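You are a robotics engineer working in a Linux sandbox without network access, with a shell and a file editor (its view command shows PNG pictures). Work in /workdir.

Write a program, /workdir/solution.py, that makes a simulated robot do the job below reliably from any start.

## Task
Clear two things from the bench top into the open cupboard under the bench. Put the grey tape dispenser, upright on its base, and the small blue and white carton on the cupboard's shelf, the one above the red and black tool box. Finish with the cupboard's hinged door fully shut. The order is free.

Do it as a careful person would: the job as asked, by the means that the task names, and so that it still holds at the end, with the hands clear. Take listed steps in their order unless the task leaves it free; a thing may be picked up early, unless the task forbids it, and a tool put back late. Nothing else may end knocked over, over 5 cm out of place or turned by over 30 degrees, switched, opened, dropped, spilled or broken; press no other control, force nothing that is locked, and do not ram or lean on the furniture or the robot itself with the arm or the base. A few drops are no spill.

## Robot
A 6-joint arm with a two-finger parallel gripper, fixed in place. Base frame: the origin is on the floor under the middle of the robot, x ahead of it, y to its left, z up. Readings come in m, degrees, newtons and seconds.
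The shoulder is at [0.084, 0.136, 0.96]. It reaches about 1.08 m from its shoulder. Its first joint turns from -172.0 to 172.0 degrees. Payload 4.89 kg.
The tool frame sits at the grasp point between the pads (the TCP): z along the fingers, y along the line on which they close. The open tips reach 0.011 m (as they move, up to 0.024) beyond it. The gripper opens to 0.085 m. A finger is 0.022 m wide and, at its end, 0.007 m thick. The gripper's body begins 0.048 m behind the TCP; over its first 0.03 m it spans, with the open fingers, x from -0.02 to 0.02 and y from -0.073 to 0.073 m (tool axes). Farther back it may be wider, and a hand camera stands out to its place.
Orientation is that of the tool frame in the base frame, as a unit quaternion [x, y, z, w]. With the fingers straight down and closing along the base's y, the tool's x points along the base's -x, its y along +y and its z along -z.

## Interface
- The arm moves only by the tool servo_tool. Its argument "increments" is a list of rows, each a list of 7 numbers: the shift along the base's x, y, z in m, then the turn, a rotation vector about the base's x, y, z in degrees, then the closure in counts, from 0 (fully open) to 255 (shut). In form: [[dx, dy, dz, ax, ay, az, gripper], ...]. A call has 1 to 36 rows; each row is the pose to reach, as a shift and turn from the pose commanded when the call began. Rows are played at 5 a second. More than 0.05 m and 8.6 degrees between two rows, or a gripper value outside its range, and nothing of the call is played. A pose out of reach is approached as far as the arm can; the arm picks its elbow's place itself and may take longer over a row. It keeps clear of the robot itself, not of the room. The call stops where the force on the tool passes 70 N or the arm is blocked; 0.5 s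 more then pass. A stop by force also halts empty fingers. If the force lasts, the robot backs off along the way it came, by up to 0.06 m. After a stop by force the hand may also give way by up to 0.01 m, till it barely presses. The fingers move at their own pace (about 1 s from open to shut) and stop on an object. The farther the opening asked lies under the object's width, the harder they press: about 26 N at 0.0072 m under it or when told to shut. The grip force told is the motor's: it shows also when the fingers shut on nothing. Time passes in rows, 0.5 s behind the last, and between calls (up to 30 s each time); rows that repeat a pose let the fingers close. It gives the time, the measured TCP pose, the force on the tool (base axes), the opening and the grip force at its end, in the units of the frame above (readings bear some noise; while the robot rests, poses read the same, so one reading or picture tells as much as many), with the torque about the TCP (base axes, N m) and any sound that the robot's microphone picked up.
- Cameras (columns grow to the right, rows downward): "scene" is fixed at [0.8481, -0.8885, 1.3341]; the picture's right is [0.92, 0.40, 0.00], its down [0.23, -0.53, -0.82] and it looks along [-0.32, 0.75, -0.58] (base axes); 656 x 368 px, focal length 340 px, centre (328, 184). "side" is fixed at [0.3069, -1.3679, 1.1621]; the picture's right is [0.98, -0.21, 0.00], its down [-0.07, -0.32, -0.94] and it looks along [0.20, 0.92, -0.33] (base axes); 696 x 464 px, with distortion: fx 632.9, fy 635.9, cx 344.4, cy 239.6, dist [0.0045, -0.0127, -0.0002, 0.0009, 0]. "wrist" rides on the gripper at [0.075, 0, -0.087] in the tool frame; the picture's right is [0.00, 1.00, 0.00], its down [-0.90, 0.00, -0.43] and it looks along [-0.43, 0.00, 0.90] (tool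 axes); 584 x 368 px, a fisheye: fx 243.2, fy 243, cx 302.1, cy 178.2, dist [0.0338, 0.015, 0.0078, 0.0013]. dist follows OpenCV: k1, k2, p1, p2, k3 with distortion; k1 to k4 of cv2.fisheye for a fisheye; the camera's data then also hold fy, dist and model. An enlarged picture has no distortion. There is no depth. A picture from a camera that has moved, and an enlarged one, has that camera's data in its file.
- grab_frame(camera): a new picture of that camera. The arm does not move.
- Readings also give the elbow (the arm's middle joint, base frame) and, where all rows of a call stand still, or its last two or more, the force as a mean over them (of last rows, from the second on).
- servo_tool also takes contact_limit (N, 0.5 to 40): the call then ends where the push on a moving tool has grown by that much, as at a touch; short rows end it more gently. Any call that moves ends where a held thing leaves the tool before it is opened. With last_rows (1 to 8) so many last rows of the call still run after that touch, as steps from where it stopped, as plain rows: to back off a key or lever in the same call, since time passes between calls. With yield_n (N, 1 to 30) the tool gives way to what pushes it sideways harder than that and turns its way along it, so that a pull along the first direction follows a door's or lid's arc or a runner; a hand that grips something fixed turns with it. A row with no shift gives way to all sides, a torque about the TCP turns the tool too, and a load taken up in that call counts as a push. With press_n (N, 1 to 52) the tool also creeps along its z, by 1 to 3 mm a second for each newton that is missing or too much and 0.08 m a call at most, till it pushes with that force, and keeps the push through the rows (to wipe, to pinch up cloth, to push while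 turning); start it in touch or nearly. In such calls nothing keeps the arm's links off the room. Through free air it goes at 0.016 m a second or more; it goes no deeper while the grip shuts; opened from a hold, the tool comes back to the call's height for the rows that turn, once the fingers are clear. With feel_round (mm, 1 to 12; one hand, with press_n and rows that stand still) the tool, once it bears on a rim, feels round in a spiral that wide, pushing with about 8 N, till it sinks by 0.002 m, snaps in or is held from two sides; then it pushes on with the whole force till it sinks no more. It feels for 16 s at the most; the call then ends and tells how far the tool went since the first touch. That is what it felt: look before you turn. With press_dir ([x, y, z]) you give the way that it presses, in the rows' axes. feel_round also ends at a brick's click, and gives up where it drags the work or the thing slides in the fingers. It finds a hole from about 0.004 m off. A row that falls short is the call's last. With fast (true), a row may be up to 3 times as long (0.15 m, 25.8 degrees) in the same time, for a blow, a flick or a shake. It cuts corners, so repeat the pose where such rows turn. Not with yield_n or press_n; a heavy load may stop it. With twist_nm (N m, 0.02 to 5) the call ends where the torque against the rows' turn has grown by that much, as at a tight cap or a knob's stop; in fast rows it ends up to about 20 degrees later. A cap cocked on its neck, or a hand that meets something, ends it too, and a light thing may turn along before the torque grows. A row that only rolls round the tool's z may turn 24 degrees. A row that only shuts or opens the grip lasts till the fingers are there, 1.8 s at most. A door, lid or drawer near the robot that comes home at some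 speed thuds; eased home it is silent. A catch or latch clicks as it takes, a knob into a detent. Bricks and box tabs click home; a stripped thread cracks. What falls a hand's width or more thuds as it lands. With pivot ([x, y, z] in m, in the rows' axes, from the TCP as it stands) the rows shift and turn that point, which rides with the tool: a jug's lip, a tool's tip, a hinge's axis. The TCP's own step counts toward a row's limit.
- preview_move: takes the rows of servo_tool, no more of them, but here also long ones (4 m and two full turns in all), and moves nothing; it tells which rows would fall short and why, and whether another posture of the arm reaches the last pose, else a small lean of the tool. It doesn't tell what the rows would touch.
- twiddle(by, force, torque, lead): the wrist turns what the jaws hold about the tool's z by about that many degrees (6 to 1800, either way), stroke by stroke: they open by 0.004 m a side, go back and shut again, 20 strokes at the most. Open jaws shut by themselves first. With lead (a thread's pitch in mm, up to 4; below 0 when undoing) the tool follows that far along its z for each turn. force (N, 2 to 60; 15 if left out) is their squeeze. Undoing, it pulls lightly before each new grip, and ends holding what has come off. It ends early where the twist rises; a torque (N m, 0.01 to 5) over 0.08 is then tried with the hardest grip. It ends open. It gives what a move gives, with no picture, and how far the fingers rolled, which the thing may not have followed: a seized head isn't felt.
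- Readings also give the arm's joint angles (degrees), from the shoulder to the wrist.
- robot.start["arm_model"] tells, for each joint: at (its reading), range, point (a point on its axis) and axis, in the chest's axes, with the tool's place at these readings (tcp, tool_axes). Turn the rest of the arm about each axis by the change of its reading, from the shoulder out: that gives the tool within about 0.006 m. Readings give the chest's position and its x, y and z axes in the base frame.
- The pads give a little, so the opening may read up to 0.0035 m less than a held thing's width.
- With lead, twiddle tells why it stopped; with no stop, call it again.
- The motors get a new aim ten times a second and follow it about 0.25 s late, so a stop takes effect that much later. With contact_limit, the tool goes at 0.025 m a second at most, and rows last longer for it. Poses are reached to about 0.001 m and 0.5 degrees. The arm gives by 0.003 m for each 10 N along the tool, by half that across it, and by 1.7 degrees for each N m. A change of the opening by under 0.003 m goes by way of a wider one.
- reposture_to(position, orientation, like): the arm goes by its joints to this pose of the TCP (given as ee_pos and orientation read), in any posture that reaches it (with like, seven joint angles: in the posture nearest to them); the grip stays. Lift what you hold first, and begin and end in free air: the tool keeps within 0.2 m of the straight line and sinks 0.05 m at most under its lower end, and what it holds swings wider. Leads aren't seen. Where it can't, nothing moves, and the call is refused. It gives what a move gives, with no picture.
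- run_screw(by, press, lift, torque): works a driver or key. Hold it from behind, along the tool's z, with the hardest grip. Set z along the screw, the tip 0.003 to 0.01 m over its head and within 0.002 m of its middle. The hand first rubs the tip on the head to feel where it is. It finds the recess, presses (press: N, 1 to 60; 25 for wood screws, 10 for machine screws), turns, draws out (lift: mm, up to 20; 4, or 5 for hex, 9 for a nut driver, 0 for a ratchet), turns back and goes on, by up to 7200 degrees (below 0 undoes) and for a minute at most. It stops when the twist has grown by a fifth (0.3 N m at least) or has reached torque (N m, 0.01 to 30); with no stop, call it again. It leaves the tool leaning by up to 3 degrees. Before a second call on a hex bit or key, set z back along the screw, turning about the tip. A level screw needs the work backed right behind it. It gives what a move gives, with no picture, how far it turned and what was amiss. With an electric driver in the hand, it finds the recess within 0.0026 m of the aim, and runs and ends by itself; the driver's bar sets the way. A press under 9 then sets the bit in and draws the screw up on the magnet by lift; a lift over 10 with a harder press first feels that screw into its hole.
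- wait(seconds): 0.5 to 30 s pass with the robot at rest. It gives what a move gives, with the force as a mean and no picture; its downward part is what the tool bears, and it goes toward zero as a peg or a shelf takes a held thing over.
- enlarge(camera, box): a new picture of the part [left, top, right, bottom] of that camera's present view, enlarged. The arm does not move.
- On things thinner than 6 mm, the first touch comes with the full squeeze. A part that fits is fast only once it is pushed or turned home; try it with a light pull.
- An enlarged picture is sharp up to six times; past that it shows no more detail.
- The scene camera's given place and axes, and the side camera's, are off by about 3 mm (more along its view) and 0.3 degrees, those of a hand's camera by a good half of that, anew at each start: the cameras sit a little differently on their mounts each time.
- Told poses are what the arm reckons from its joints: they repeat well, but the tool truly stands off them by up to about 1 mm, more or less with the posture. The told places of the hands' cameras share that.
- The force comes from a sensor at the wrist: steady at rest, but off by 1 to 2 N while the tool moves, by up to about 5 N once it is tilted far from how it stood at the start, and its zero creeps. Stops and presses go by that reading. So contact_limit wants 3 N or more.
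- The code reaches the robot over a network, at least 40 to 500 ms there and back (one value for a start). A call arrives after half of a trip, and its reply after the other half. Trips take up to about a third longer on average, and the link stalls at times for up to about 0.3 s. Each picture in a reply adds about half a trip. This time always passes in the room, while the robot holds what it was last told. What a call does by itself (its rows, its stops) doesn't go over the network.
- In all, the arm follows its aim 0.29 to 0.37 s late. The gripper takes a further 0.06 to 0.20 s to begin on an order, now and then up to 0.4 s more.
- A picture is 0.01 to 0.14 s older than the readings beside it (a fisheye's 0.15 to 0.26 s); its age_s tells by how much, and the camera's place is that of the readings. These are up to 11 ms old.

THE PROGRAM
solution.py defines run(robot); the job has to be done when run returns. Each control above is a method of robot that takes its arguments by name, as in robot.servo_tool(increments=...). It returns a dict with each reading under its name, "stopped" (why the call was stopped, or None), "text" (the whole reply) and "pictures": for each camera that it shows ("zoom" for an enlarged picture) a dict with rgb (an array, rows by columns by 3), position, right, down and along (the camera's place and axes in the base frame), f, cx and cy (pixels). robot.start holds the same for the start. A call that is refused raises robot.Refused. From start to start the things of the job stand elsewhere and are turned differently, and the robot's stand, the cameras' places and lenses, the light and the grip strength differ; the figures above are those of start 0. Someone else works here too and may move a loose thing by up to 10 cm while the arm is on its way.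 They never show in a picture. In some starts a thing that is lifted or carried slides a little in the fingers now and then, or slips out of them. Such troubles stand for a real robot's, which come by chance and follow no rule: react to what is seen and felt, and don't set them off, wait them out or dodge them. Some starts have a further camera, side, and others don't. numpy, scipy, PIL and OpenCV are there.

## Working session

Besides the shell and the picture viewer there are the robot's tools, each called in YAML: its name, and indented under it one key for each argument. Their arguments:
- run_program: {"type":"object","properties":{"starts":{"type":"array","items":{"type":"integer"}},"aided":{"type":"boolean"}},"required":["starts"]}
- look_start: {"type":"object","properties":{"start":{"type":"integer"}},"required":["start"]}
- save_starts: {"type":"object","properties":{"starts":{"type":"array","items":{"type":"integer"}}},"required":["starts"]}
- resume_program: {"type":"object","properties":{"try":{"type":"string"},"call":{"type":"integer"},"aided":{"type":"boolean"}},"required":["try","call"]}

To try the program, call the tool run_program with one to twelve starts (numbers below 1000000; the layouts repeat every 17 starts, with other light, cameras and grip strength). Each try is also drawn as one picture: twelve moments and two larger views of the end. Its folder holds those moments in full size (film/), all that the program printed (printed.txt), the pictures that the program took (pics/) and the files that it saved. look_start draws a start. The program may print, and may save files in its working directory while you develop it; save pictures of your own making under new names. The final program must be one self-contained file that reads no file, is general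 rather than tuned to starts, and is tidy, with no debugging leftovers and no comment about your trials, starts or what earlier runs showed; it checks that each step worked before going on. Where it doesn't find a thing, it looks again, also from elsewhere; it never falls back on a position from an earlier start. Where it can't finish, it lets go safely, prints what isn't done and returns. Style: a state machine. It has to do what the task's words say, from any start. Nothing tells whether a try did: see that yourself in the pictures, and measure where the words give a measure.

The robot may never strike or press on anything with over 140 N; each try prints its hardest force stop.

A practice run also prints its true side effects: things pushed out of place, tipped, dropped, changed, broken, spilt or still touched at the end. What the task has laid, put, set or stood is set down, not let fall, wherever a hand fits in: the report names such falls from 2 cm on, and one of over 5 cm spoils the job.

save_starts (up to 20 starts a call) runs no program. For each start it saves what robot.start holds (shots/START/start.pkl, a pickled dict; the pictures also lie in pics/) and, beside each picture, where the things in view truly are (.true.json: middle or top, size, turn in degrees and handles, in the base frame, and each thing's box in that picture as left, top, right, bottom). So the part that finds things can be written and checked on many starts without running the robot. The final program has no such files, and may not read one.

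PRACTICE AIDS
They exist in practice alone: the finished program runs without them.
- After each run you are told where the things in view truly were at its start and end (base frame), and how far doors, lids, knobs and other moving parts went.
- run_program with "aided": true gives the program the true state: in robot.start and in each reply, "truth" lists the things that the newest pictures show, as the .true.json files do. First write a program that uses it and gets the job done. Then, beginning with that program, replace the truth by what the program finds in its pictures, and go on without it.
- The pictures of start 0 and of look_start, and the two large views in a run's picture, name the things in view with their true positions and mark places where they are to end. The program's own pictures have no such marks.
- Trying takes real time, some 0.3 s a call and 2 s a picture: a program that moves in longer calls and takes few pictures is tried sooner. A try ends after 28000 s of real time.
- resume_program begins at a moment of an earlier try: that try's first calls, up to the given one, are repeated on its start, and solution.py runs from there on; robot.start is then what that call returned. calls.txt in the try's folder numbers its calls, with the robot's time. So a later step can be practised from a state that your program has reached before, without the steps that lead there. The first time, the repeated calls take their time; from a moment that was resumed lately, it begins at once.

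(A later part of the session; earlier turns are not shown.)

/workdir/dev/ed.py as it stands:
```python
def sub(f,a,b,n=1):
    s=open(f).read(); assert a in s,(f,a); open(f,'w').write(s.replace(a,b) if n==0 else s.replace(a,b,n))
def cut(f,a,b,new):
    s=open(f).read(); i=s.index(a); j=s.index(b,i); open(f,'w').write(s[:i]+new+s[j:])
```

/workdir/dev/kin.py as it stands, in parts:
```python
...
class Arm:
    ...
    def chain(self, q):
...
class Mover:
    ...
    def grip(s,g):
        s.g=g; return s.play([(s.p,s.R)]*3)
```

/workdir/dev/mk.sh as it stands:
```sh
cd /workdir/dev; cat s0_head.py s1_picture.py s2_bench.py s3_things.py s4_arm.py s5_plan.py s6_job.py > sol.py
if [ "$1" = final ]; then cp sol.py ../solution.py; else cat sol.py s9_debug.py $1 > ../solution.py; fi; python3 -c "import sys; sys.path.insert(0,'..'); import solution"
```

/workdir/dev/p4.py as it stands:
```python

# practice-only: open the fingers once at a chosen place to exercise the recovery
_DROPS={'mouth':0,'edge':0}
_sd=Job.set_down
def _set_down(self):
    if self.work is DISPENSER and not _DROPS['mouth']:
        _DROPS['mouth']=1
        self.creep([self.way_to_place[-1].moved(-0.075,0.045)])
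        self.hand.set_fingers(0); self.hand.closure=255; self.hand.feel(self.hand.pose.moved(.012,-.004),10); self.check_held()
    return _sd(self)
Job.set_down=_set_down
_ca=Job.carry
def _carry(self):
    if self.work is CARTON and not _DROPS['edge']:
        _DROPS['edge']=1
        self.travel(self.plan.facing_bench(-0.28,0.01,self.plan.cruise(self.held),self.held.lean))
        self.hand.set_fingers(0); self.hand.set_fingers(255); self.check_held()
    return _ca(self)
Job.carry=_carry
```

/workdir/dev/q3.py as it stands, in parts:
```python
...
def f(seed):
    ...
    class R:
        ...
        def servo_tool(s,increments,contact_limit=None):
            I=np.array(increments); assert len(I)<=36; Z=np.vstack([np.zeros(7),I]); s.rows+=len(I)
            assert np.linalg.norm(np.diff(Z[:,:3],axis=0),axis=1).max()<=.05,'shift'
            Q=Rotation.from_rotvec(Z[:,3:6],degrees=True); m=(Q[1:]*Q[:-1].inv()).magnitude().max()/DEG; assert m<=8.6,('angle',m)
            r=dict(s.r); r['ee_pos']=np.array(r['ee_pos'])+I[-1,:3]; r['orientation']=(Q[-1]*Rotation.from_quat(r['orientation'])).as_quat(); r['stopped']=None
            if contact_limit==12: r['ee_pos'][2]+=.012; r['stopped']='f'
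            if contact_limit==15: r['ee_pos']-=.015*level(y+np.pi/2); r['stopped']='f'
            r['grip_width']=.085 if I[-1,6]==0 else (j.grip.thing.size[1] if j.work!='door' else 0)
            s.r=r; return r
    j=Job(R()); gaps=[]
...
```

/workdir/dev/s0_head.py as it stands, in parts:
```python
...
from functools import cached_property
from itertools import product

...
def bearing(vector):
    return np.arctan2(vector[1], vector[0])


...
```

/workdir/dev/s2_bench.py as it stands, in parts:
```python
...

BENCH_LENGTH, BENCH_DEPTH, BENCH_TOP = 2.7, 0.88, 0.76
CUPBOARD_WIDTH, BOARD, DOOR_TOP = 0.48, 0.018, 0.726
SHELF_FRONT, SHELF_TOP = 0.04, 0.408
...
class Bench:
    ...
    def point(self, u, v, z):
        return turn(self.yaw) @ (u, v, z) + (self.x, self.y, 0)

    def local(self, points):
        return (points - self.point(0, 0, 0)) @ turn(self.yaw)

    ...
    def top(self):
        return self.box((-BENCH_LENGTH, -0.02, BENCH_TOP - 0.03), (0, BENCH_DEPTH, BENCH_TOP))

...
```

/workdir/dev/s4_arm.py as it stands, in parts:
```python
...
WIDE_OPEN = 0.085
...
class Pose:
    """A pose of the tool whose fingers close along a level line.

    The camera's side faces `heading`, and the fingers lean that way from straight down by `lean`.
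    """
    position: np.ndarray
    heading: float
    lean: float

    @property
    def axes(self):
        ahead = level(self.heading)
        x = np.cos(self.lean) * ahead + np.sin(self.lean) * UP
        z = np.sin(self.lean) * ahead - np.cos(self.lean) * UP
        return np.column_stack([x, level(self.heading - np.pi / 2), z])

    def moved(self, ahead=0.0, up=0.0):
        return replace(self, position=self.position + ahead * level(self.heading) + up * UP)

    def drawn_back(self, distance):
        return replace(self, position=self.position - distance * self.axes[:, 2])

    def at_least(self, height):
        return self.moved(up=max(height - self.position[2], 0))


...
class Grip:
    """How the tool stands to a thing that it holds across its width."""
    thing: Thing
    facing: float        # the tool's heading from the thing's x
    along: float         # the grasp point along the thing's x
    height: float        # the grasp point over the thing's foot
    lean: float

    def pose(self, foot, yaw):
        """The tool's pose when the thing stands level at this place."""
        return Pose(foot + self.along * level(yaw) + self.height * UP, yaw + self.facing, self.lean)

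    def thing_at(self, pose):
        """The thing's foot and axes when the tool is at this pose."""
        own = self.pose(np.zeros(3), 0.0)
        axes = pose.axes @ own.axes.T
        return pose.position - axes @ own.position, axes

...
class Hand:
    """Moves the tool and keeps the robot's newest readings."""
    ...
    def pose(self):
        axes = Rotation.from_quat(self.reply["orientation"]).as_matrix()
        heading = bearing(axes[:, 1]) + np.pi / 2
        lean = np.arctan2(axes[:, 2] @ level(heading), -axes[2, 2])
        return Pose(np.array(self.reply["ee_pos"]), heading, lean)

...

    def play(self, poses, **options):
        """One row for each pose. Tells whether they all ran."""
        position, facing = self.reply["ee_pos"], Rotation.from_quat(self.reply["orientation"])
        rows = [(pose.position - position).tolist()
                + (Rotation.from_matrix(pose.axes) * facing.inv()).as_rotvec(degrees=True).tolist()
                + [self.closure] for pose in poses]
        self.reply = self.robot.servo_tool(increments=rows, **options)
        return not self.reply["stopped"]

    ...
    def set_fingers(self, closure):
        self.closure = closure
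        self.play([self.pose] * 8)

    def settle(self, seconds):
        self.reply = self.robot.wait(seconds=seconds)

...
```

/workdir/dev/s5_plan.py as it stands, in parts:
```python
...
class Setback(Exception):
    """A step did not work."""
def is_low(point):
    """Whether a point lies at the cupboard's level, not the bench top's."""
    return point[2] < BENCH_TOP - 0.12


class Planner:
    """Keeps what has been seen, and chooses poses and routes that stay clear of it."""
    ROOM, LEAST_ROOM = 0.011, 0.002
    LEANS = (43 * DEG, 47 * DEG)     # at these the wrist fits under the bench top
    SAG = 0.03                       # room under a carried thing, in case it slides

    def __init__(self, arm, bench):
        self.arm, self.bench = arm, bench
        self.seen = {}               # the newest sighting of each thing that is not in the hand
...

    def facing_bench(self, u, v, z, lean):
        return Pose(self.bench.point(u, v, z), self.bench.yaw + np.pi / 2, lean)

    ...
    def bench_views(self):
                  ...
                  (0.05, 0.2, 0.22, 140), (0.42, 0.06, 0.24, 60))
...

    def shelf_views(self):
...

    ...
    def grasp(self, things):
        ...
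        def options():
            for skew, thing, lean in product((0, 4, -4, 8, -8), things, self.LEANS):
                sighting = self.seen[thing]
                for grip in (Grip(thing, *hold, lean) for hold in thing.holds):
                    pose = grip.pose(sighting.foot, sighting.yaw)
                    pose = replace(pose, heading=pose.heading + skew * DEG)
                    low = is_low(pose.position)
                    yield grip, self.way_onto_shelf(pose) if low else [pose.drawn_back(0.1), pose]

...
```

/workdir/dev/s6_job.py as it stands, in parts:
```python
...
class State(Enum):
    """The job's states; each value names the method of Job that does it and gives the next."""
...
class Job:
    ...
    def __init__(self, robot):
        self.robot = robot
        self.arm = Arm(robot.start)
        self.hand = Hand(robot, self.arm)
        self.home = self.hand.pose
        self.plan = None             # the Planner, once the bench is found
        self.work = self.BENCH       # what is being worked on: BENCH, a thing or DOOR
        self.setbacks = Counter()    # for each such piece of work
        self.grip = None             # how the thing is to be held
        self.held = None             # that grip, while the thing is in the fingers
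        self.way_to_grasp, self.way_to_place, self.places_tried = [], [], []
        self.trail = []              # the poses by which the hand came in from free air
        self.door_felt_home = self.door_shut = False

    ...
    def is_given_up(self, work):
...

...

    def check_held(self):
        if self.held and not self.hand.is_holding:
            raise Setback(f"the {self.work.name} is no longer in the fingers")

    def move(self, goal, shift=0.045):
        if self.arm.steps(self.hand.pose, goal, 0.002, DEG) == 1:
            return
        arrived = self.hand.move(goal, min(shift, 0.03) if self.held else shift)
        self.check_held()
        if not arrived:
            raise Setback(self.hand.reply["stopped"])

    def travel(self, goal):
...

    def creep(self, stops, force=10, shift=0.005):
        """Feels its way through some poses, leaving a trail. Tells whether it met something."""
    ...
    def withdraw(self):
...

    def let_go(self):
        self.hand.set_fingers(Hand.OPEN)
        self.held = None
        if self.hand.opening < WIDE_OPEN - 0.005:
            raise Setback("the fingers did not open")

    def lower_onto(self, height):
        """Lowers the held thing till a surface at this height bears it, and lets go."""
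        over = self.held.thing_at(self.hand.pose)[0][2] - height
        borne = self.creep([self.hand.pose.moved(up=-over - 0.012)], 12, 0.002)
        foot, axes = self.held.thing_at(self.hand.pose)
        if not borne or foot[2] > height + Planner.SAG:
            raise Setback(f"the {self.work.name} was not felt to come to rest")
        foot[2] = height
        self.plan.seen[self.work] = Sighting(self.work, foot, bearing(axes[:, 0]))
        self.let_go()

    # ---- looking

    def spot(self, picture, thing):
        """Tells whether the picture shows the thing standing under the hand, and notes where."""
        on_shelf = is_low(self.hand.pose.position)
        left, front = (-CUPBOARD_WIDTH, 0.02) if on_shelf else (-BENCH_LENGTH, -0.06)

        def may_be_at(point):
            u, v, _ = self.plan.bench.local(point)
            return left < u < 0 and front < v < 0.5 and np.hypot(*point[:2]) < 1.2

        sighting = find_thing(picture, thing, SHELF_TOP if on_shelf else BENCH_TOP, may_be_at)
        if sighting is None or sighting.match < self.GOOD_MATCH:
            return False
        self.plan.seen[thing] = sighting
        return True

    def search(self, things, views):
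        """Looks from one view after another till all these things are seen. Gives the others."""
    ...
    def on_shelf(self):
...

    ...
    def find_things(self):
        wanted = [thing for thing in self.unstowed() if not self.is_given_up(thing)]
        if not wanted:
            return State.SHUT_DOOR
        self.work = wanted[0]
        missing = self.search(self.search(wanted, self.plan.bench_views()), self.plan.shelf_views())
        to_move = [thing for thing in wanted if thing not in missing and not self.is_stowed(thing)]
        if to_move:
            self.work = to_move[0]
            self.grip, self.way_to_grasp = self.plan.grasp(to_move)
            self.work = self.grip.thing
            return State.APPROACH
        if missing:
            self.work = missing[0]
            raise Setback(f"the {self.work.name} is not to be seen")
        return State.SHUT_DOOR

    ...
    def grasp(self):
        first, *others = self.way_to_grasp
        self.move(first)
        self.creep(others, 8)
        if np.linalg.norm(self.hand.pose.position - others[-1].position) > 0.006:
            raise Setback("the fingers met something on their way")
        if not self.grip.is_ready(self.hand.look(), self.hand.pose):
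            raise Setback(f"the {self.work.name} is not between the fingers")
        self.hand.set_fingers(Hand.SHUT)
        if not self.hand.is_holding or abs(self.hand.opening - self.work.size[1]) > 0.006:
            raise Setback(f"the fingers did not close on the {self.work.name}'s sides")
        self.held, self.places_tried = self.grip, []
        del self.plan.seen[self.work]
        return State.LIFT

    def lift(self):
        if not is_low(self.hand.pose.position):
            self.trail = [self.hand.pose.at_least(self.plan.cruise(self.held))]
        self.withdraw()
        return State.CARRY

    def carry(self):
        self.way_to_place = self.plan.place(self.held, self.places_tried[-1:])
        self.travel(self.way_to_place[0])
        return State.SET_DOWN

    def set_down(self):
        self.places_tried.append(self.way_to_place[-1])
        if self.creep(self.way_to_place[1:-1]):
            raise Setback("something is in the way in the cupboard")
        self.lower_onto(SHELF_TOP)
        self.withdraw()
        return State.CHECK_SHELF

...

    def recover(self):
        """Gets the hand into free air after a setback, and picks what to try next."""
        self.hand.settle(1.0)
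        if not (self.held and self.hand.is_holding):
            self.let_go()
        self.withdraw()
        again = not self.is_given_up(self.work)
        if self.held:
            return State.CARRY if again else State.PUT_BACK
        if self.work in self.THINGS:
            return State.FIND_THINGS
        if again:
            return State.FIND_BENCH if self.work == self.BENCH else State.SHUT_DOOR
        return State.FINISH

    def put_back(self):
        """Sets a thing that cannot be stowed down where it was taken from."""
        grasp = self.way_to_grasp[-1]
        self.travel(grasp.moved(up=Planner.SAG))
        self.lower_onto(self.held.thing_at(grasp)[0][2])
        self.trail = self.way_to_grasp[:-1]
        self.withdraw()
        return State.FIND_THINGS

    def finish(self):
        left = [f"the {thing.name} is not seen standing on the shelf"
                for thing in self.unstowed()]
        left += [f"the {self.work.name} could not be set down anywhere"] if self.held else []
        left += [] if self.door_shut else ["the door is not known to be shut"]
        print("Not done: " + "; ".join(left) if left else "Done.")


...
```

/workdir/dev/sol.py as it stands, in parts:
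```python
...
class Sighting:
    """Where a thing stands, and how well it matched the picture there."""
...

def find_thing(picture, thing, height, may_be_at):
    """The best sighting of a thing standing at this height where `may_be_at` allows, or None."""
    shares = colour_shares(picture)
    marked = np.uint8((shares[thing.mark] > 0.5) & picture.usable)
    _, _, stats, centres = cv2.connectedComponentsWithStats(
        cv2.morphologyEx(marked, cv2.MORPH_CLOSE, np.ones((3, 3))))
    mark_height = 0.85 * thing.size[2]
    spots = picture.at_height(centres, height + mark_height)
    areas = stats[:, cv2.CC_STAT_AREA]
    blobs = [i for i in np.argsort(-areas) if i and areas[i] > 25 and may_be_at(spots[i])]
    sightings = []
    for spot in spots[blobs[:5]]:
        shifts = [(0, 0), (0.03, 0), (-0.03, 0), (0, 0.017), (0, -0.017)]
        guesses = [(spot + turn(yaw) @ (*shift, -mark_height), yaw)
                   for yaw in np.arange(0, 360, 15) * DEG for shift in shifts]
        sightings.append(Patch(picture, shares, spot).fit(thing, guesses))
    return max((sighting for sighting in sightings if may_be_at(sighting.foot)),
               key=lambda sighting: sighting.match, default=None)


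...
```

```bash
cd /workdir/dev && python3 - <<'E'
from ed import *
f='s6_job.py'
sub('s5_plan.py','''class Planner:''','''def board_height(point):
    """The height at which things stand, at the level of this point."""
    return SHELF_TOP if is_low(point) else BENCH_TOP


class Planner:''')
sub('s5_plan.py','''    def facing_bench(self''','''    def is_over_board(self, point):
        """Whether the shelf or the bench top would bear a thing let down from this point."""
        u, v, _ = self.bench.local(point)
        return u < -0.03 and v > (SHELF_FRONT if is_low(point) else BENCH_FRONT) + 0.02

    def facing_bench(self''')
sub('s2_bench.py','BENCH_LENGTH, BENCH_DEPTH, BENCH_TOP = 2.7, 0.88, 0.76','BENCH_LENGTH, BENCH_FRONT, BENCH_BACK, BENCH_TOP = 2.7, -0.02, 0.88, 0.76')
sub('s2_bench.py','BENCH_DEPTH','BENCH_BACK',0); sub('s2_bench.py','(-BENCH_LENGTH, -0.02,','(-BENCH_LENGTH, BENCH_FRONT,')
cut(f,'    def check_held','    def move','''    def is_gripped(self):
        """Whether the fingers press on the two sides of the thing."""
        return self.hand.is_holding and abs(self.hand.opening - self.work.size[1]) < 0.006

    def check_held(self):
        if self.held and not self.is_gripped():
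            raise Setback(f"the {self.work.name} slipped")

''')
sub(f,'        if not self.hand.is_holding or abs(self.hand.opening - self.work.size[1]) > 0.006:','        if not self.is_gripped():')
cut(f,'    def let_go','    # ---- looking','''    def let_go(self):
        """Opens the fingers, and notes where the thing that they held should now be."""
        if self.held:
            foot, axes = self.held.thing_at(self.hand.pose)
            foot[2] = board_height(self.hand.pose.position)
            if self.plan.is_over_board(foot):
                self.plan.seen[self.work] = Sighting(self.work, foot, bearing(axes[:, 0]))
        self.held = None
        self.hand.set_fingers(Hand.OPEN)
        if self.hand.opening < WIDE_OPEN - 0.005:
            raise Setback("the fingers did not open")

    def lower(self):
        """Lowers the held thing till the board under it bears it."""
        board = board_height(self.hand.pose.position)
        over = self.held.thing_at(self.hand.pose)[0][2] - board
        borne = self.creep([self.hand.pose.moved(up=-over - 0.012)], 12, 0.002)
        if not borne or self.hand.pose.position[2] > board + self.work.size[2] + Planner.SAG:
            raise Setback(f"the {self.work.name} was not felt to come to rest")

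''')
sub(f,'''        on_shelf = is_low(self.hand.pose.position)
        left, front = (-CUPBOARD_WIDTH, 0.02) if on_shelf else (-BENCH_LENGTH, -0.06)
''','''        position = self.hand.pose.position
        left, front = (-CUPBOARD_WIDTH, 0.0) if is_low(position) else (-BENCH_LENGTH, -0.06)
''')
sub(f,'SHELF_TOP if on_shelf else BENCH_TOP, may','board_height(position), may')
sub(f,'''        missing = self.search(self.search(wanted, self.plan.bench_views()), self.plan.shelf_views())
''','''        views = [self.plan.bench_views(), self.plan.shelf_views()]
        if self.work in self.on_shelf():
            views.reverse()
        missing = self.search(wanted, chain(*views))
''')
sub('s0_head.py','import product','import chain, product')
sub(f,'''        self.withdraw()
        return State.CARRY
''','''        self.way_back = list(self.trail)
        self.withdraw()
        return State.CARRY
''')
sub(f,'self.way_to_grasp, self.way_to_place, self.places_tried = [], [], []','self.way_to_grasp, self.way_to_place, self.way_back = [], [], []\n        self.places_tried = []       # on the shelf, with the present grip')
sub(f,'self.places_tried[-1:]','self.places_tried')
sub(f,'''        self.lower_onto(SHELF_TOP)
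''','''        self.lower()
        self.let_go()
''')
cut(f,'    def recover','    def finish','''    def recover(self):
        """Gets the hand into free air after a setback, and picks what to try next."""
        self.hand.settle(1.0)
        if not (self.held and self.hand.is_holding):
            self.let_go()
        elif not self.is_gripped():  # the fingers have caught the slipping thing by its top
            self.held = replace(self.held, height=self.work.size[2])
            return State.PUT_BACK
        self.withdraw()
        again = not self.is_given_up(self.work)
        if self.held:
            return State.CARRY if again and len(self.places_tried) < 2 else State.PUT_BACK
        if self.work in self.THINGS:
            return State.FIND_THINGS
        if again:
            return State.FIND_BENCH if self.work == self.BENCH else State.SHUT_DOOR
        return State.FINISH

    def put_back(self):
        """Sets the thing down where it was taken from or, if it is badly held, where it is."""
        self.work, foot = self.held.thing, self.held.thing_at(self.hand.pose)[0]
        if self.is_gripped() or not self.plan.is_over_board(foot):
            self.travel(self.way_back[0])
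            self.creep(self.way_back[1:])
        self.lower()
        self.let_go()
        self.withdraw()
        return State.FIND_THINGS

''')
E
grep -n "check_held\|is_gripped" s6_job.py
```

```text
57:    def is_gripped(self):
61:    def check_held(self):
62:        if self.held and not self.is_gripped():
69:        self.check_held()
82:            self.check_held()
213:        if not self.is_gripped():
281:        elif not self.is_gripped():  # the fingers have caught the slipping thing by its top
297:        if self.is_gripped() or not self.plan.is_over_board(foot):
```

```bash
cd /workdir/dev && python3 - <<'E'
from ed import *
f='s6_job.py'
sub('s4_arm.py','''    thing: Thing
    facing''','''    thing: Thing
    width: float         # between the fingers
    facing''')
sub('s5_plan.py','Grip(thing, *hold, lean)','Grip(thing, thing.size[1], *hold, lean)')
cut(f,'    def is_gripped','    def check_held','')
cut('s4_arm.py','    @property\n    def is_holding','    def play','''    @property
    def is_empty(self):
        return self.opening < 0.005 or self.reply["gripper_force"] < 5

    def has(self, grip):
        return not self.is_empty and abs(self.opening - grip.width) < 0.006

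''')
sub(f,'if self.held and not self.is_gripped():','if self.held and not self.hand.has(self.held):')
sub(f,'        if not self.is_gripped():','        if not self.hand.has(self.grip):')
cut(f,'        if not (self.held and self.hand.is_holding)','        self.withdraw()','''        if not self.held or self.hand.is_empty:
            self.let_go()
        elif not self.hand.has(self.grip):  # the fingers have caught a slipping thing by its top
            self.held = replace(self.grip, width=self.hand.opening, height=self.work.size[2])
            return State.PUT_BACK
''')
sub(f,'''        self.work, foot = self.held.thing, self.held.thing_at(self.hand.pose)[0]
        if self.is_gripped() or not''','''        foot, _ = self.held.thing_at(self.hand.pose)
        if self.hand.has(self.grip) or not''')
sub(f,'''        board = board_height(self.hand.pose.position)
        over = self.held.thing_at(self.hand.pose)[0][2] - board
''','''        board = board_height(self.hand.pose.position)
        over = self.hand.pose.position[2] - self.grip.height - board
''')
E
bash mk.sh p4.py; python3 q3.py any 'range(10)' | cut -c1-200 | tail -3
```

```text
multiprocessing.pool.RemoteTraceback: 
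"""
Traceback (most recent call last):
  File "/workdir/dev/q3.py", line 41, in f
    try: j.run()
         ~~~~~^^
  File "/workdir/dev/sol.py", line 875, in run
    state = getattr(self, state.value)()
  File "/workdir/dev/sol.py", line 1104, in recover
    self.hand.settle(1.0)
    ~~~~~~~~~~~~~~~~^^^^^
  File "/workdir/dev/sol.py", line 655, in settle
    self.reply = self.robot.wait(seconds=seconds)
                 ^^^^^^^^^^^^^^^
AttributeError: 'R' object has no attribute 'wait'
"""

The above exception was the direct cause of the following exception:

Traceback (most recent call last):
  File "/workdir/dev/q3.py", line 46, in <module>
    R=Pool(2).map(f,eval(sys.argv[2]))
AttributeError: 'R' object has no attribute 'wait'
```

run_program:
  starts: [2,3,10]
  aided: true

```text
start 2: the program ran to its end; ended at 378 s after 147 calls; force stops 0; side effects: none; picture: runs/012_start2/film.png
truly, at the start (base frame, m): tape dispenser middle [0.658, 0.414, 0.796], turned 64.0 degrees; bench cupboard shelf top [0.965, 0.152, 0.408], turned -45.0 degrees; spare parts carton middle [0.529, 0.621, 0.777], turned -6.0 degrees; bench cupboard door middle [0.803, -0.337, 0.408], turned to 90.0 degrees (shut 0.0, open 110.0); charging cable middle [0.816, 0.232, 0.763]
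truly, at the end (base frame, m): tape dispenser middle [0.969, 0.061, 0.444], turned 45.0 degrees; spare parts carton middle [0.862, 0.166, 0.425], turned 45.0 degrees; bench cupboard door middle [0.815, 0.004, 0.408], turned to -0.0 degrees (shut 0.0, open 110.0); charging cable middle [0.816, 0.232, 0.763]
truly, parts that move: bench cupboard door turns from 0 (shut) to 110 (open) degrees: 90 at the start, -0 to 90 on the way, -0 at the end; warming plate key slides from 0 (shut) to 2 (open) mm: -0 at the start, -0 to -0 on the way, -0 at the end; right tool box catch turns from 0 (shut) to 100 (open) degrees: 0 at the start, 0 to 0 on the way, 0 at the end; tool box lid turns from 0 (shut) to 105 (open) degrees: -0 at the start, -0 to -0 on the way, -0 at the end; left tool box catch turns from 0 (shut) to 100 (open) degrees: 0 at the start, 0 to 0 on the way, 0 at the end; pedal bin lid turns from 0 (shut) to 94 (open) degrees: -0 at the start, -0 to -0 on the way, -0 at the end
SET_DOWN: the tape dispenser slipped
CARRY: the carton slipped
Done.

start 3: the program ran to its end; ended at 385 s after 148 calls; force stops 0; side effects: none; picture: runs/012_start3/film.png
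truly, at the start (base frame, m): tape dispenser middle [0.623, 0.347, 0.796], turned 128.0 degrees; bench cupboard shelf top [0.894, 0.081, 0.408], turned -45.0 degrees; spare parts carton middle [0.303, 0.434, 0.777], turned 71.0 degrees; bench cupboard door middle [0.732, -0.408, 0.408], turned to 90.0 degrees (shut 0.0, open 110.0); charging plug middle [0.709, 0.243, 0.763], turned -45.0 degrees; charging cable middle [0.746, 0.161, 0.763]; spare battery middle [0.665, 0.488, 0.763], turned -45.0 degrees; spare battery middle [0.619, 0.534, 0.763], turned -45.0 degrees; spare battery middle [0.711, 0.442, 0.763], turned -45.0 degrees; phone with a flat battery middle [0.75, 0.382, 0.764], turned 135.0 degrees
truly, at the end (base frame, m): tape dispenser middle [0.903, -0.009, 0.444], turned -135.0 degrees; spare parts carton middle [0.796, 0.095, 0.425], turned -134.0 degrees; bench cupboard door middle [0.745, -0.067, 0.408], turned to -0.0 degrees (shut 0.0, open 110.0); charging cable middle [0.746, 0.161, 0.763]
truly, parts that move: bench cupboard door turns from 0 (shut) to 110 (open) degrees: 90 at the start, -0 to 90 on the way, -0 at the end; warming plate key slides from 0 (shut) to 2 (open) mm: -0 at the start, -0 to -0 on the way, -0 at the end; tool box lid turns from 0 (shut) to 105 (open) degrees: -0 at the start, -0 to -0 on the way, -0 at the end; left tool box catch turns from 0 (shut) to 100 (open) degrees: 0 at the start, 0 to 0 on the way, 0 at the end; pedal bin lid turns from 0 (shut) to 94 (open) degrees: -0 at the start, -0 to -0 on the way, -0 at the end
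SET_DOWN: the tape dispenser slipped
CARRY: the carton slipped
Done.

start 10: the program ran to its end; ended at 382 s after 140 calls; force stops 0; side effects: none; picture: runs/012_start10/film.png
truly, at the start (base frame, m): tape dispenser middle [0.183, 0.514, 0.796], turned 79.0 degrees; bench cupboard shelf top [0.525, 0.69, 0.408], turned 0.0 degrees; spare parts carton middle [0.079, 0.669, 0.777], turned -66.0 degrees; bench cupboard door middle [0.756, 0.229, 0.408], turned to 90.0 degrees (shut 0.0, open 110.0)
truly, at the end (base frame, m): tape dispenser middle [0.597, 0.63, 0.444], turned -89.0 degrees; bench cupboard shelf top [0.525, 0.69, 0.408], turned 0.0 degrees; spare parts carton middle [0.447, 0.628, 0.425], turned -90.0 degrees; bench cupboard door middle [0.524, 0.479, 0.408], turned to -0.0 degrees (shut 0.0, open 110.0); charging cable middle [0.363, 0.641, 0.763]
truly, parts that move: bench cupboard door turns from 0 (shut) to 110 (open) degrees: 90 at the start, -0 to 90 on the way, -0 at the end; warming plate key slides from 0 (shut) to 2 (open) mm: -0 at the start, -0 to -0 on the way, -0 at the end; right tool box catch turns from 0 (shut) to 100 (open) degrees: 0 at the start, 0 to 0 on the way, 0 at the end; tool box lid turns from 0 (shut) to 105 (open) degrees: -0 at the start, -0 to -0 on the way, -0 at the end; left tool box catch turns from 0 (shut) to 100 (open) degrees: 0 at the start, 0 to 0 on the way, 0 at the end; pedal bin lid turns from 0 (shut) to 94 (open) degrees: -0 at the start, -0 to -0 on the way, -0 at the end
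SET_DOWN: the tape dispenser slipped
CARRY: the carton slipped
Done.
```

```bash
cd /workdir/dev && python3 - <<'E'
from ed import *
sub('q3.py',"            s.r=r; return r","            r['gripper_force']=20; s.r=r; return r\n        def wait(s,seconds): return s.r")
E
bash mk.sh; python3 q3.py any 'range(10)' | cut -c1-200 | tail -2; grep -hE "^[A-Z]|= " ../runs/012_start3/log.txt | tr '\n' ' ' | sed 's/  */ /g; s/find_thing//g' | cut -c1-2200; echo; sed -n '/^SHUT/,$p' ../runs/012_start3/log.txt | cut -c1-170
```

```text
9 ['Done.'] (0.0121, 'a grasp', 'carton', False) 1025 0.061 [(-0.55, 0.11, 37), (-0.61, 0.26, 150)]
10 [ 799.  914. 1025.]
FIND_BENCH = locate_bench 0.9103 -0.2450 -45.09 door 90.7 0.95 = refine_bench 0.9123 -0.2410 -44.81 door 89.1 0.62 FIND_THINGS =  tape dispenser [0.621 0.349 0.76 ] yaw 128.0 match 0.88 =  carton [0.302 0.436 0.76 ] yaw 71.5 match 0.63 APPROACH =  tape dispenser [0.568 0.276 0.76 ] yaw 130.0 match 0.80 =  carton [0.675 0.461 0.76 ] yaw -44.1 match 0.27 =  tape dispenser [0.567 0.275 0.76 ] yaw 130.0 match 0.82 =  carton [0.67 0.454 0.76 ] yaw -39.2 match 0.10 GRASP = is_ready True LIFT CARRY RECOVER PUT_BACK FIND_THINGS =  tape dispenser [ 0.848 -0.063 0.408] yaw -135.0 match 0.78 =  None =  None =  None =  carton [0.303 0.436 0.76 ] yaw 70.6 match 0.61 APPROACH =  tape dispenser [ 0.848 -0.065 0.408] yaw -135.1 match 0.73 =  None GRASP = is_ready True LIFT CARRY SET_DOWN CHECK_SHELF =  tape dispenser [ 0.901 -0.01 0.408] yaw -134.7 match 0.80 FIND_THINGS =  carton [0.303 0.435 0.76 ] yaw 71.2 match 0.65 APPROACH =  carton [0.303 0.433 0.76 ] yaw 71.2 match 0.93 GRASP = is_ready True LIFT RECOVER FIND_THINGS =  carton [ 0.719 -0.03 0.76 ] yaw -132.8 match 0.80 APPROACH =  carton [ 0.723 -0.032 0.76 ] yaw -134.5 match 0.93 GRASP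 = is_ready True LIFT CARRY SET_DOWN CHECK_SHELF =  tape dispenser [ 0.901 -0.01 0.408] yaw -135.1 match 0.83 =  carton [0.796 0.095 0.408] yaw -133.4 match 0.90 FIND_THINGS SHUT_DOOR CHECK_DOOR = measure_door 0.9123 -0.2410 -44.81 door 0.0 FINISH 

SHUT_DOOR
  131 t324.3 r9  [ 0.664 -0.192  0.538] F[0.5, -0.1, 0.1] w0.0852 g0.1   
  132 t328.0 r15  [ 0.665 -0.192  0.9  ] F[0.7, -0.6, 0.2] w0.0852 g0.1   
  133 t334.0 r27  [ 0.715 -0.505  0.9  ] F[-0.5, -1.1, -0.3] w0.0852 g0.2   
  134 t335.3 r3  [ 0.714 -0.505  0.88 ] F[-0.2, -0.9, 0.0] w0.0852 g0.0   
  135 t338.7 r8  [ 0.714 -0.505  0.879] F[0.4, -0.4, -0.3] w0.0 g33.2   
  136 t340.6 r6  [ 0.714 -0.505  0.77 ] F[-0.3, -0.2, -0.8] w0.0 g32.9   
  137 t344.2 r15 8 [ 0.714 -0.504  0.7  ] F[0.7, -0.5, 0.0] w0.0 g33.3   
  138 t351.8 r31 20 [ 0.61  -0.376  0.695] F[0.5, -0.5, -0.2] w0.0 g32.6   
  139 t359.3 r31 20 [ 0.583 -0.207  0.686] F[0.6, 0.2, 0.4] w0.0 g32.5   
  140 t366.8 r30 20 [ 0.643 -0.049  0.68 ] F[0.4, 0.0, 0.0] w0.0 g32.9   
  141 t370.8 r22 15 [ 0.659 -0.03   0.68 ] F[-0.6, -1.3, 1.1] w0.0 g32.7 stopped in row 17: the force on the tool changed by as much  click 
  142 t373.6 r11  [ 0.604 -0.088  0.68 ] F[1.2, -0.1, -0.5] w0.0 g33.2   
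  143 t378.5 r21  [ 0.604 -0.088  0.861] F[1.1, -1.1, -0.4] w0.0 g33.3   
CHECK_DOOR
  144 t379.7 r3  [ 0.604 -0.089  0.9  ] F[-0.1, 0.0, -0.2] w0.0 g32.6   
  145 t381.6 r6  [ 0.558 -0.172  0.94 ] F[0.4, -1.0, -1.0] w0.0 g32.8   
  146 t383.8 r8  [ 0.558 -0.172  0.94 ] F[0.1, -0.1, -0.4] w0.0852 g0.0   
  148 pic#22 
   = measure_door 0.9123 -0.2410 -44.81 door 0.0
FINISH
```

run_program:
  starts: [40,41,42,43,44,45,46,47,48,49,50,51]
  aided: true

```text
start 40: the program ran to its end; ended at 247 s after 84 calls; force stops 0; side effects: none; picture: runs/013_start40/film.png
truly, at the start (base frame, m): tape dispenser middle [0.622, 0.384, 0.796], turned -114.0 degrees; bench cupboard shelf top [0.93, 0.117, 0.408], turned -45.0 degrees; spare parts carton middle [0.438, 0.577, 0.777], turned -44.0 degrees; bench cupboard door middle [0.767, -0.373, 0.408], turned to 90.0 degrees (shut 0.0, open 110.0); charging plug middle [0.745, 0.278, 0.763], turned -45.0 degrees
truly, at the end (base frame, m): tape dispenser middle [0.934, 0.021, 0.444], turned -135.0 degrees; bench cupboard shelf top [0.93, 0.117, 0.408], turned -45.0 degrees; spare parts carton middle [0.828, 0.128, 0.425], turned -135.0 degrees; bench cupboard door middle [0.78, -0.032, 0.408], turned to -0.0 degrees (shut 0.0, open 110.0); charging cable middle [0.781, 0.197, 0.763]
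truly, parts that move: bench cupboard door turns from 0 (shut) to 110 (open) degrees: 90 at the start, -0 to 90 on the way, -0 at the end; warming plate key slides from 0 (shut) to 2 (open) mm: -0 at the start, -0 to -0 on the way, -0 at the end; right tool box catch turns from 0 (shut) to 100 (open) degrees: 0 at the start, 0 to 0 on the way, 0 at the end; tool box lid turns from 0 (shut) to 105 (open) degrees: -0 at the start, -0 to -0 on the way, -0 at the end; left tool box catch turns from 0 (shut) to 100 (open) degrees: 0 at the start, 0 to 0 on the way, 0 at the end; pedal bin lid turns from 0 (shut) to 94 (open) degrees: -0 at the start, -0 to -0 on the way, -0 at the end
Done.

start 41: the program ran to its end; ended at 268 s after 86 calls; force stops 0; side effects: none; picture: runs/013_start41/film.png
truly, at the start (base frame, m): tape dispenser middle [0.423, 0.358, 0.796], turned 128.0 degrees; bench cupboard shelf top [0.894, 0.152, 0.408], turned -45.0 degrees; spare parts carton middle [0.436, 0.538, 0.777], turned -22.0 degrees; bench cupboard door middle [0.732, -0.337, 0.408], turned to 90.0 degrees (shut 0.0, open 110.0)
truly, at the end (base frame, m): tape dispenser middle [0.9, 0.06, 0.444], turned -135.0 degrees; spare parts carton middle [0.793, 0.164, 0.425], turned -135.0 degrees; bench cupboard door middle [0.745, 0.004, 0.408], turned to -0.0 degrees (shut 0.0, open 110.0); charging cable middle [0.746, 0.232, 0.763]
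truly, parts that move: bench cupboard door turns from 0 (shut) to 110 (open) degrees: 90 at the start, -0 to 90 on the way, -0 at the end; warming plate key slides from 0 (shut) to 2 (open) mm: -0 at the start, -0 to -0 on the way, -0 at the end; right tool box catch turns from 0 (shut) to 100 (open) degrees: 0 at the start, 0 to 0 on the way, 0 at the end; tool box lid turns from 0 (shut) to 105 (open) degrees: -0 at the start, -0 to -0 on the way, -0 at the end; left tool box catch turns from 0 (shut) to 100 (open) degrees: 0 at the start, 0 to 0 on the way, 0 at the end; pedal bin lid turns from 0 (shut) to 94 (open) degrees: -0 at the start, -0 to -0 on the way, -0 at the end
Done.

start 42: the program ran to its end; ended at 259 s after 87 calls; force stops 0; side effects: none; picture: runs/013_start42/film.png
truly, at the start (base frame, m): tape dispenser middle [0.523, 0.512, 0.796], turned -97.0 degrees; spare parts carton middle [0.351, 0.598, 0.777], turned -173.0 degrees; bench cupboard door middle [0.767, -0.302, 0.408], turned to 90.0 degrees (shut 0.0, open 110.0); charging plug middle [0.745, 0.349, 0.763], turned -45.0 degrees; charging cable middle [0.781, 0.267, 0.763]
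truly, at the end (base frame, m): tape dispenser middle [0.938, 0.09, 0.444], turned -135.0 degrees; spare parts carton middle [0.831, 0.195, 0.425], turned -135.0 degrees; bench cupboard door middle [0.78, 0.039, 0.408], turned to -0.0 degrees (shut 0.0, open 110.0); charging cable middle [0.781, 0.267, 0.763]
truly, parts that move: bench cupboard door turns from 0 (shut) to 110 (open) degrees: 90 at the start, -0 to 90 on the way, -0 at the end; warming plate key slides from 0 (shut) to 2 (open) mm: -0 at the start, -0 to -0 on the way, -0 at the end; tool box lid turns from 0 (shut) to 105 (open) degrees: -0 at the start, -0 to -0 on the way, -0 at the end; pedal bin lid turns from 0 (shut) to 94 (open) degrees: -0 at the start, -0 to -0 on the way, -0 at the end
Done.

start 43: the program ran to its end; ended at 270 s after 86 calls; force stops 0; side effects: none; picture: runs/013_start43/film.png
truly, at the start (base frame, m): tape dispenser middle [0.257, 0.572, 0.796], turned -57.0 degrees; bench cupboard shelf top [0.575, 0.74, 0.408], turned 0.0 degrees; spare parts carton middle [0.124, 0.627, 0.777], turned -3.0 degrees; bench cupboard door middle [0.806, 0.279, 0.408], turned to 90.0 degrees (shut 0.0, open 110.0); spare battery middle [0.125, 0.865, 0.763], turned 0.0 degrees; spare battery middle [0.06, 0.865, 0.763], turned 0.0 degrees; spare battery middle [0.19, 0.865, 0.763], turned 0.0 degrees; charging cable middle [0.413, 0.691, 0.763]
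truly, at the end (base frame, m): tape dispenser middle [0.648, 0.677, 0.444], turned -90.0 degrees; spare parts carton middle [0.499, 0.679, 0.425], turned -90.0 degrees; bench cupboard door middle [0.574, 0.529, 0.408], turned to -0.0 degrees (shut 0.0, open 110.0); charging cable middle [0.413, 0.691, 0.763]
truly, parts that move: bench cupboard door turns from 0 (shut) to 110 (open) degrees: 90 at the start, -0 to 90 on the way, -0 at the end; warming plate key slides from 0 (shut) to 2 (open) mm: -0 at the start, -0 to -0 on the way, -0 at the end; right tool box catch turns from 0 (shut) to 100 (open) degrees: 0 at the start, 0 to 0 on the way, 0 at the end; tool box lid turns from 0 (shut) to 105 (open) degrees: -0 at the start, -0 to -0 on the way, -0 at the end; left tool box catch turns from 0 (shut) to 100 (open) degrees: 0 at the start, 0 to 0 on the way, 0 at the end; pedal bin lid turns from 0 (shut) to 94 (open) degrees: -0 at the start, -0 to -0 on the way, -0 at the end
Done.

start 44: the program ran to its end; ended at 239 s after 84 calls; force stops 0; side effects: none; picture: runs/013_start44/film.png
truly, at the start (base frame, m): tape dispenser middle [0.183, 0.514, 0.796], turned 79.0 degrees; bench cupboard shelf top [0.525, 0.69, 0.408], turned 0.0 degrees; spare parts carton middle [0.079, 0.669, 0.777], turned -66.0 degrees; bench cupboard door middle [0.756, 0.229, 0.408], turned to 90.0 degrees (shut 0.0, open 110.0); charging plug middle [0.28, 0.673, 0.763], turned 0.0 degrees; charging cable middle [0.363, 0.641, 0.763]; phone with a flat battery middle [0.21, 0.8, 0.764], turned 180.0 degrees; spare battery middle [0.14, 0.815, 0.763], turned 0.0 degrees; spare battery middle [0.075, 0.815, 0.763], turned 0.0 degrees; spare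 battery middle [0.01, 0.815, 0.763], turned 0.0 degrees; bench charger middle [0.51, 0.74, 0.777], turned 0.0 degrees
truly, at the end (base frame, m): tape dispenser middle [0.593, 0.629, 0.444], turned -90.0 degrees; spare parts carton middle [0.444, 0.629, 0.425], turned -90.0 degrees; bench cupboard door middle [0.524, 0.479, 0.408], turned to -0.0 degrees (shut 0.0, open 110.0); charging cable middle [0.363, 0.641, 0.763]
truly, parts that move: bench cupboard door turns from 0 (shut) to 110 (open) degrees: 90 at the start, -0 to 90 on the way, -0 at the end; warming plate key slides from 0 (shut) to 2 (open) mm: -0 at the start, -0 to -0 on the way, -0 at the end; right tool box catch turns from 0 (shut) to 100 (open) degrees: 0 at the start, 0 to 0 on the way, 0 at the end; tool box lid turns from 0 (shut) to 105 (open) degrees: -0 at the start, -0 to -0 on the way, -0 at the end; left tool box catch turns from 0 (shut) to 100 (open) degrees: 0 at the start, 0 to 0 on the way, 0 at the end; pedal bin lid turns from 0 (shut) to 94 (open) degrees: -0 at the start, -0 to -0 on the way, -0 at the end
Done.

start 45: the program ran to its end; ended at 385 s after 106 calls; force stops 0; side effects: none; picture: runs/013_start45/film.png
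truly, at the start (base frame, m): tape dispenser middle [0.397, 0.362, 0.796], turned 130.0 degrees; spare parts carton middle [0.404, 0.638, 0.777], turned -145.0 degrees; bench cupboard door middle [0.661, -0.337, 0.408], turned to 90.0 degrees (shut 0.0, open 110.0); charging cable middle [0.675, 0.232, 0.763]; charging plug middle [0.638, 0.313, 0.763], turned -45.0 degrees; bench charger middle [0.848, 0.198, 0.777], turned -45.0 degrees; phone with a flat battery middle [0.679, 0.453, 0.764], turned 135.0 degrees
truly, at the end (base frame, m): tape dispenser middle [0.831, 0.059, 0.444], turned -135.0 degrees; spare parts carton middle [0.723, 0.163, 0.425], turned -135.0 degrees; bench cupboard door middle [0.674, 0.004, 0.408], turned to -0.0 degrees (shut 0.0, open 110.0); charging cable middle [0.675, 0.232, 0.763]
truly, parts that move: bench cupboard door turns from 0 (shut) to 110 (open) degrees: 90 at the start, -0 to 90 on the way, -0 at the end; warming plate key slides from 0 (shut) to 2 (open) mm: -0 at the start, -0 to -0 on the way, -0 at the end; tool box lid turns from 0 (shut) to 105 (open) degrees: -0 at the start, -0 to -0 on the way, -0 at the end; pedal bin lid turns from 0 (shut) to 94 (open) degrees: -0 at the start, -0 to -0 on the way, -0 at the end
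GRASP: the fingers met something on their way
Done.

start 46: the program ran to its end; ended at 276 s after 90 calls; force stops 0; side effects: none; picture: runs/013_start46/film.png
truly, at the start (base frame, m): tape dispenser middle [0.513, 0.333, 0.796], turned -35.0 degrees; bench cupboard shelf top [0.859, 0.188, 0.408], turned -45.0 degrees; spare parts carton middle [0.435, 0.48, 0.777], turned 94.0 degrees; bench cupboard door middle [0.697, -0.302, 0.408], turned to 90.0 degrees (shut 0.0, open 110.0)
truly, at the end (base frame, m): tape dispenser middle [0.867, 0.094, 0.444], turned -135.0 degrees; bench cupboard shelf top [0.859, 0.188, 0.408], turned -45.0 degrees; spare parts carton middle [0.761, 0.2, 0.425], turned -134.0 degrees; bench cupboard door middle [0.709, 0.039, 0.408], turned to -0.0 degrees (shut 0.0, open 110.0); charging cable middle [0.71, 0.268, 0.763]
truly, parts that move: bench cupboard door turns from 0 (shut) to 110 (open) degrees: 90 at the start, -0 to 90 on the way, -0 at the end; warming plate key slides from 0 (shut) to 2 (open) mm: -0 at the start, -0 to -0 on the way, -0 at the end; right tool box catch turns from 0 (shut) to 100 (open) degrees: 0 at the start, 0 to 0 on the way, 0 at the end; tool box lid turns from 0 (shut) to 105 (open) degrees: -0 at the start, -0 to -0 on the way, -0 at the end; left tool box catch turns from 0 (shut) to 100 (open) degrees: 0 at the start, 0 to 0 on the way, 0 at the end; pedal bin lid turns from 0 (shut) to 94 (open) degrees: -0 at the start, -0 to -0 on the way, -0 at the end
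Done.

start 47: the program ran to its end; ended at 267 s after 90 calls; force stops 0; side effects: none; picture: runs/013_start47/film.png
truly, at the start (base frame, m): tape dispenser middle [0.6, 0.313, 0.796], turned -133.0 degrees; bench cupboard shelf top [0.859, 0.117, 0.408], turned -45.0 degrees; spare parts carton middle [0.468, 0.542, 0.777], turned 119.0 degrees; bench cupboard door middle [0.697, -0.372, 0.408], turned to 90.0 degrees (shut 0.0, open 110.0)
truly, at the end (base frame, m): tape dispenser middle [0.865, 0.024, 0.444], turned -134.0 degrees; spare parts carton middle [0.757, 0.129, 0.425], turned -135.0 degrees; bench cupboard door middle [0.709, -0.032, 0.408], turned to -0.0 degrees (shut 0.0, open 110.0); charging cable middle [0.71, 0.197, 0.763]
truly, parts that move: bench cupboard door turns from 0 (shut) to 110 (open) degrees: 90 at the start, -0 to 90 on the way, -0 at the end; warming plate key slides from 0 (shut) to 2 (open) mm: -0 at the start, -0 to -0 on the way, -0 at the end; pedal bin lid turns from 0 (shut) to 94 (open) degrees: -0 at the start, -0 to -0 on the way, -0 at the end
Done.

start 48: the program ran to its end; ended at 253 s after 83 calls; force stops 0; side effects: none; picture: runs/013_start48/film.png
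truly, at the start (base frame, m): tape dispenser middle [0.101, 0.609, 0.796], turned 5.0 degrees; bench cupboard shelf top [0.525, 0.74, 0.408], turned 0.0 degrees; spare parts carton middle [0.023, 0.733, 0.777], turned -25.0 degrees; bench cupboard door middle [0.756, 0.279, 0.408], turned to 90.0 degrees (shut 0.0, open 110.0); charging cable middle [0.363, 0.691, 0.763]; charging plug middle [0.28, 0.723, 0.763], turned 0.0 degrees
truly, at the end (base frame, m): tape dispenser middle [0.595, 0.68, 0.444], turned -90.0 degrees; spare parts carton middle [0.445, 0.677, 0.425], turned -89.0 degrees; bench cupboard door middle [0.524, 0.529, 0.408], turned to -0.0 degrees (shut 0.0, open 110.0); charging cable middle [0.363, 0.691, 0.763]
truly, parts that move: bench cupboard door turns from 0 (shut) to 110 (open) degrees: 90 at the start, -0 to 90 on the way, -0 at the end; warming plate key slides from 0 (shut) to 2 (open) mm: -0 at the start, -0 to -0 on the way, -0 at the end; tool box lid turns from 0 (shut) to 105 (open) degrees: -0 at the start, -0 to -0 on the way, -0 at the end; left tool box catch turns from 0 (shut) to 100 (open) degrees: 0 at the start, 0 to 0 on the way, 0 at the end; pedal bin lid turns from 0 (shut) to 94 (open) degrees: -0 at the start, -0 to -0 on the way, -0 at the end
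Done.

start 49: the program ran to its end; ended at 266 s after 100 calls; force stops 0; side effects: none; picture: runs/013_start49/film.png
truly, at the start (base frame, m): tape dispenser middle [0.197, 0.649, 0.796], turned 102.0 degrees; bench cupboard shelf top [0.575, 0.74, 0.408], turned 0.0 degrees; spare parts carton middle [0.019, 0.719, 0.777], turned 33.0 degrees; bench cupboard door middle [0.806, 0.279, 0.408], turned to 90.0 degrees (shut 0.0, open 110.0); charging cable middle [0.413, 0.691, 0.763]; charging plug middle [0.33, 0.723, 0.763], turned 0.0 degrees
truly, at the end (base frame, m): tape dispenser middle [0.642, 0.678, 0.444], turned 90.0 degrees; spare parts carton middle [0.492, 0.677, 0.425], turned -90.0 degrees; bench cupboard door middle [0.574, 0.529, 0.408], turned to -0.0 degrees (shut 0.0, open 110.0); charging cable middle [0.413, 0.691, 0.763]
truly, parts that move: bench cupboard door turns from 0 (shut) to 110 (open) degrees: 90 at the start, -0 to 90 on the way, -0 at the end; warming plate key slides from 0 (shut) to 2 (open) mm: -0 at the start, -0 to -0 on the way, -0 at the end; tool box lid turns from 0 (shut) to 105 (open) degrees: -0 at the start, -0 to -0 on the way, -0 at the end; left tool box catch turns from 0 (shut) to 100 (open) degrees: 0 at the start, 0 to 0 on the way, 0 at the end; pedal bin lid turns from 0 (shut) to 94 (open) degrees: -0 at the start, -0 to -0 on the way, -0 at the end
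APPROACH: the tape dispenser is not where it was
Done.

start 50: the program ran to its end; ended at 289 s after 104 calls; force stops 0; side effects: none; picture: runs/013_start50/film.png
truly, at the start (base frame, m): tape dispenser middle [0.48, 0.442, 0.796], turned -142.0 degrees; bench cupboard shelf top [0.859, 0.187, 0.408], turned -45.0 degrees; spare parts carton middle [0.319, 0.542, 0.777], turned -48.0 degrees; bench cupboard door middle [0.697, -0.302, 0.408], turned to 90.0 degrees (shut 0.0, open 110.0)
truly, at the end (base frame, m): tape dispenser middle [0.866, 0.095, 0.444], turned 45.0 degrees; spare parts carton middle [0.76, 0.201, 0.425], turned -135.0 degrees; bench cupboard door middle [0.709, 0.039, 0.408], turned to -0.0 degrees (shut 0.0, open 110.0); charging cable middle [0.71, 0.267, 0.763]
truly, parts that move: bench cupboard door turns from 0 (shut) to 110 (open) degrees: 90 at the start, -0 to 90 on the way, -0 at the end; warming plate key slides from 0 (shut) to 2 (open) mm: -0 at the start, -0 to -0 on the way, -0 at the end; tool box lid turns from 0 (shut) to 105 (open) degrees: -0 at the start, -0 to -0 on the way, -0 at the end; left tool box catch turns from 0 (shut) to 100 (open) degrees: 0 at the start, 0 to 0 on the way, 0 at the end; pedal bin lid turns from 0 (shut) to 94 (open) degrees: -0 at the start, -0 to -0 on the way, -0 at the end
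APPROACH: the carton is not where it was
Done.

start 51: the program ran to its end; ended at 244 s after 83 calls; force stops 0; side effects: none; picture: runs/013_start51/film.png
truly, at the start (base frame, m): tape dispenser middle [0.65, 0.453, 0.796], turned 43.0 degrees; bench cupboard shelf top [0.93, 0.188, 0.408], turned -45.0 degrees; spare parts carton middle [0.459, 0.551, 0.777], turned -19.0 degrees; bench cupboard door middle [0.768, -0.302, 0.408], turned to 90.0 degrees (shut 0.0, open 110.0)
truly, at the end (base frame, m): tape dispenser middle [1.009, 0.038, 0.444], turned 50.0 degrees; spare parts carton middle [0.833, 0.195, 0.425], turned -136.0 degrees; bench cupboard door middle [0.78, 0.039, 0.408], turned to -0.0 degrees (shut 0.0, open 110.0); charging cable middle [0.781, 0.268, 0.763]
truly, parts that move: bench cupboard door turns from 0 (shut) to 110 (open) degrees: 90 at the start, -0 to 90 on the way, -0 at the end; warming plate key slides from 0 (shut) to 2 (open) mm: -0 at the start, -0 to -0 on the way, -0 at the end; right tool box catch turns from 0 (shut) to 100 (open) degrees: 0 at the start, 0 to 0 on the way, 0 at the end; tool box lid turns from 0 (shut) to 105 (open) degrees: -0 at the start, -0 to -0 on the way, -0 at the end; left tool box catch turns from 0 (shut) to 100 (open) degrees: 0 at the start, 0 to 0 on the way, 0 at the end; pedal bin lid turns from 0 (shut) to 94 (open) degrees: -0 at the start, -0 to -0 on the way, -0 at the end
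Done.
```

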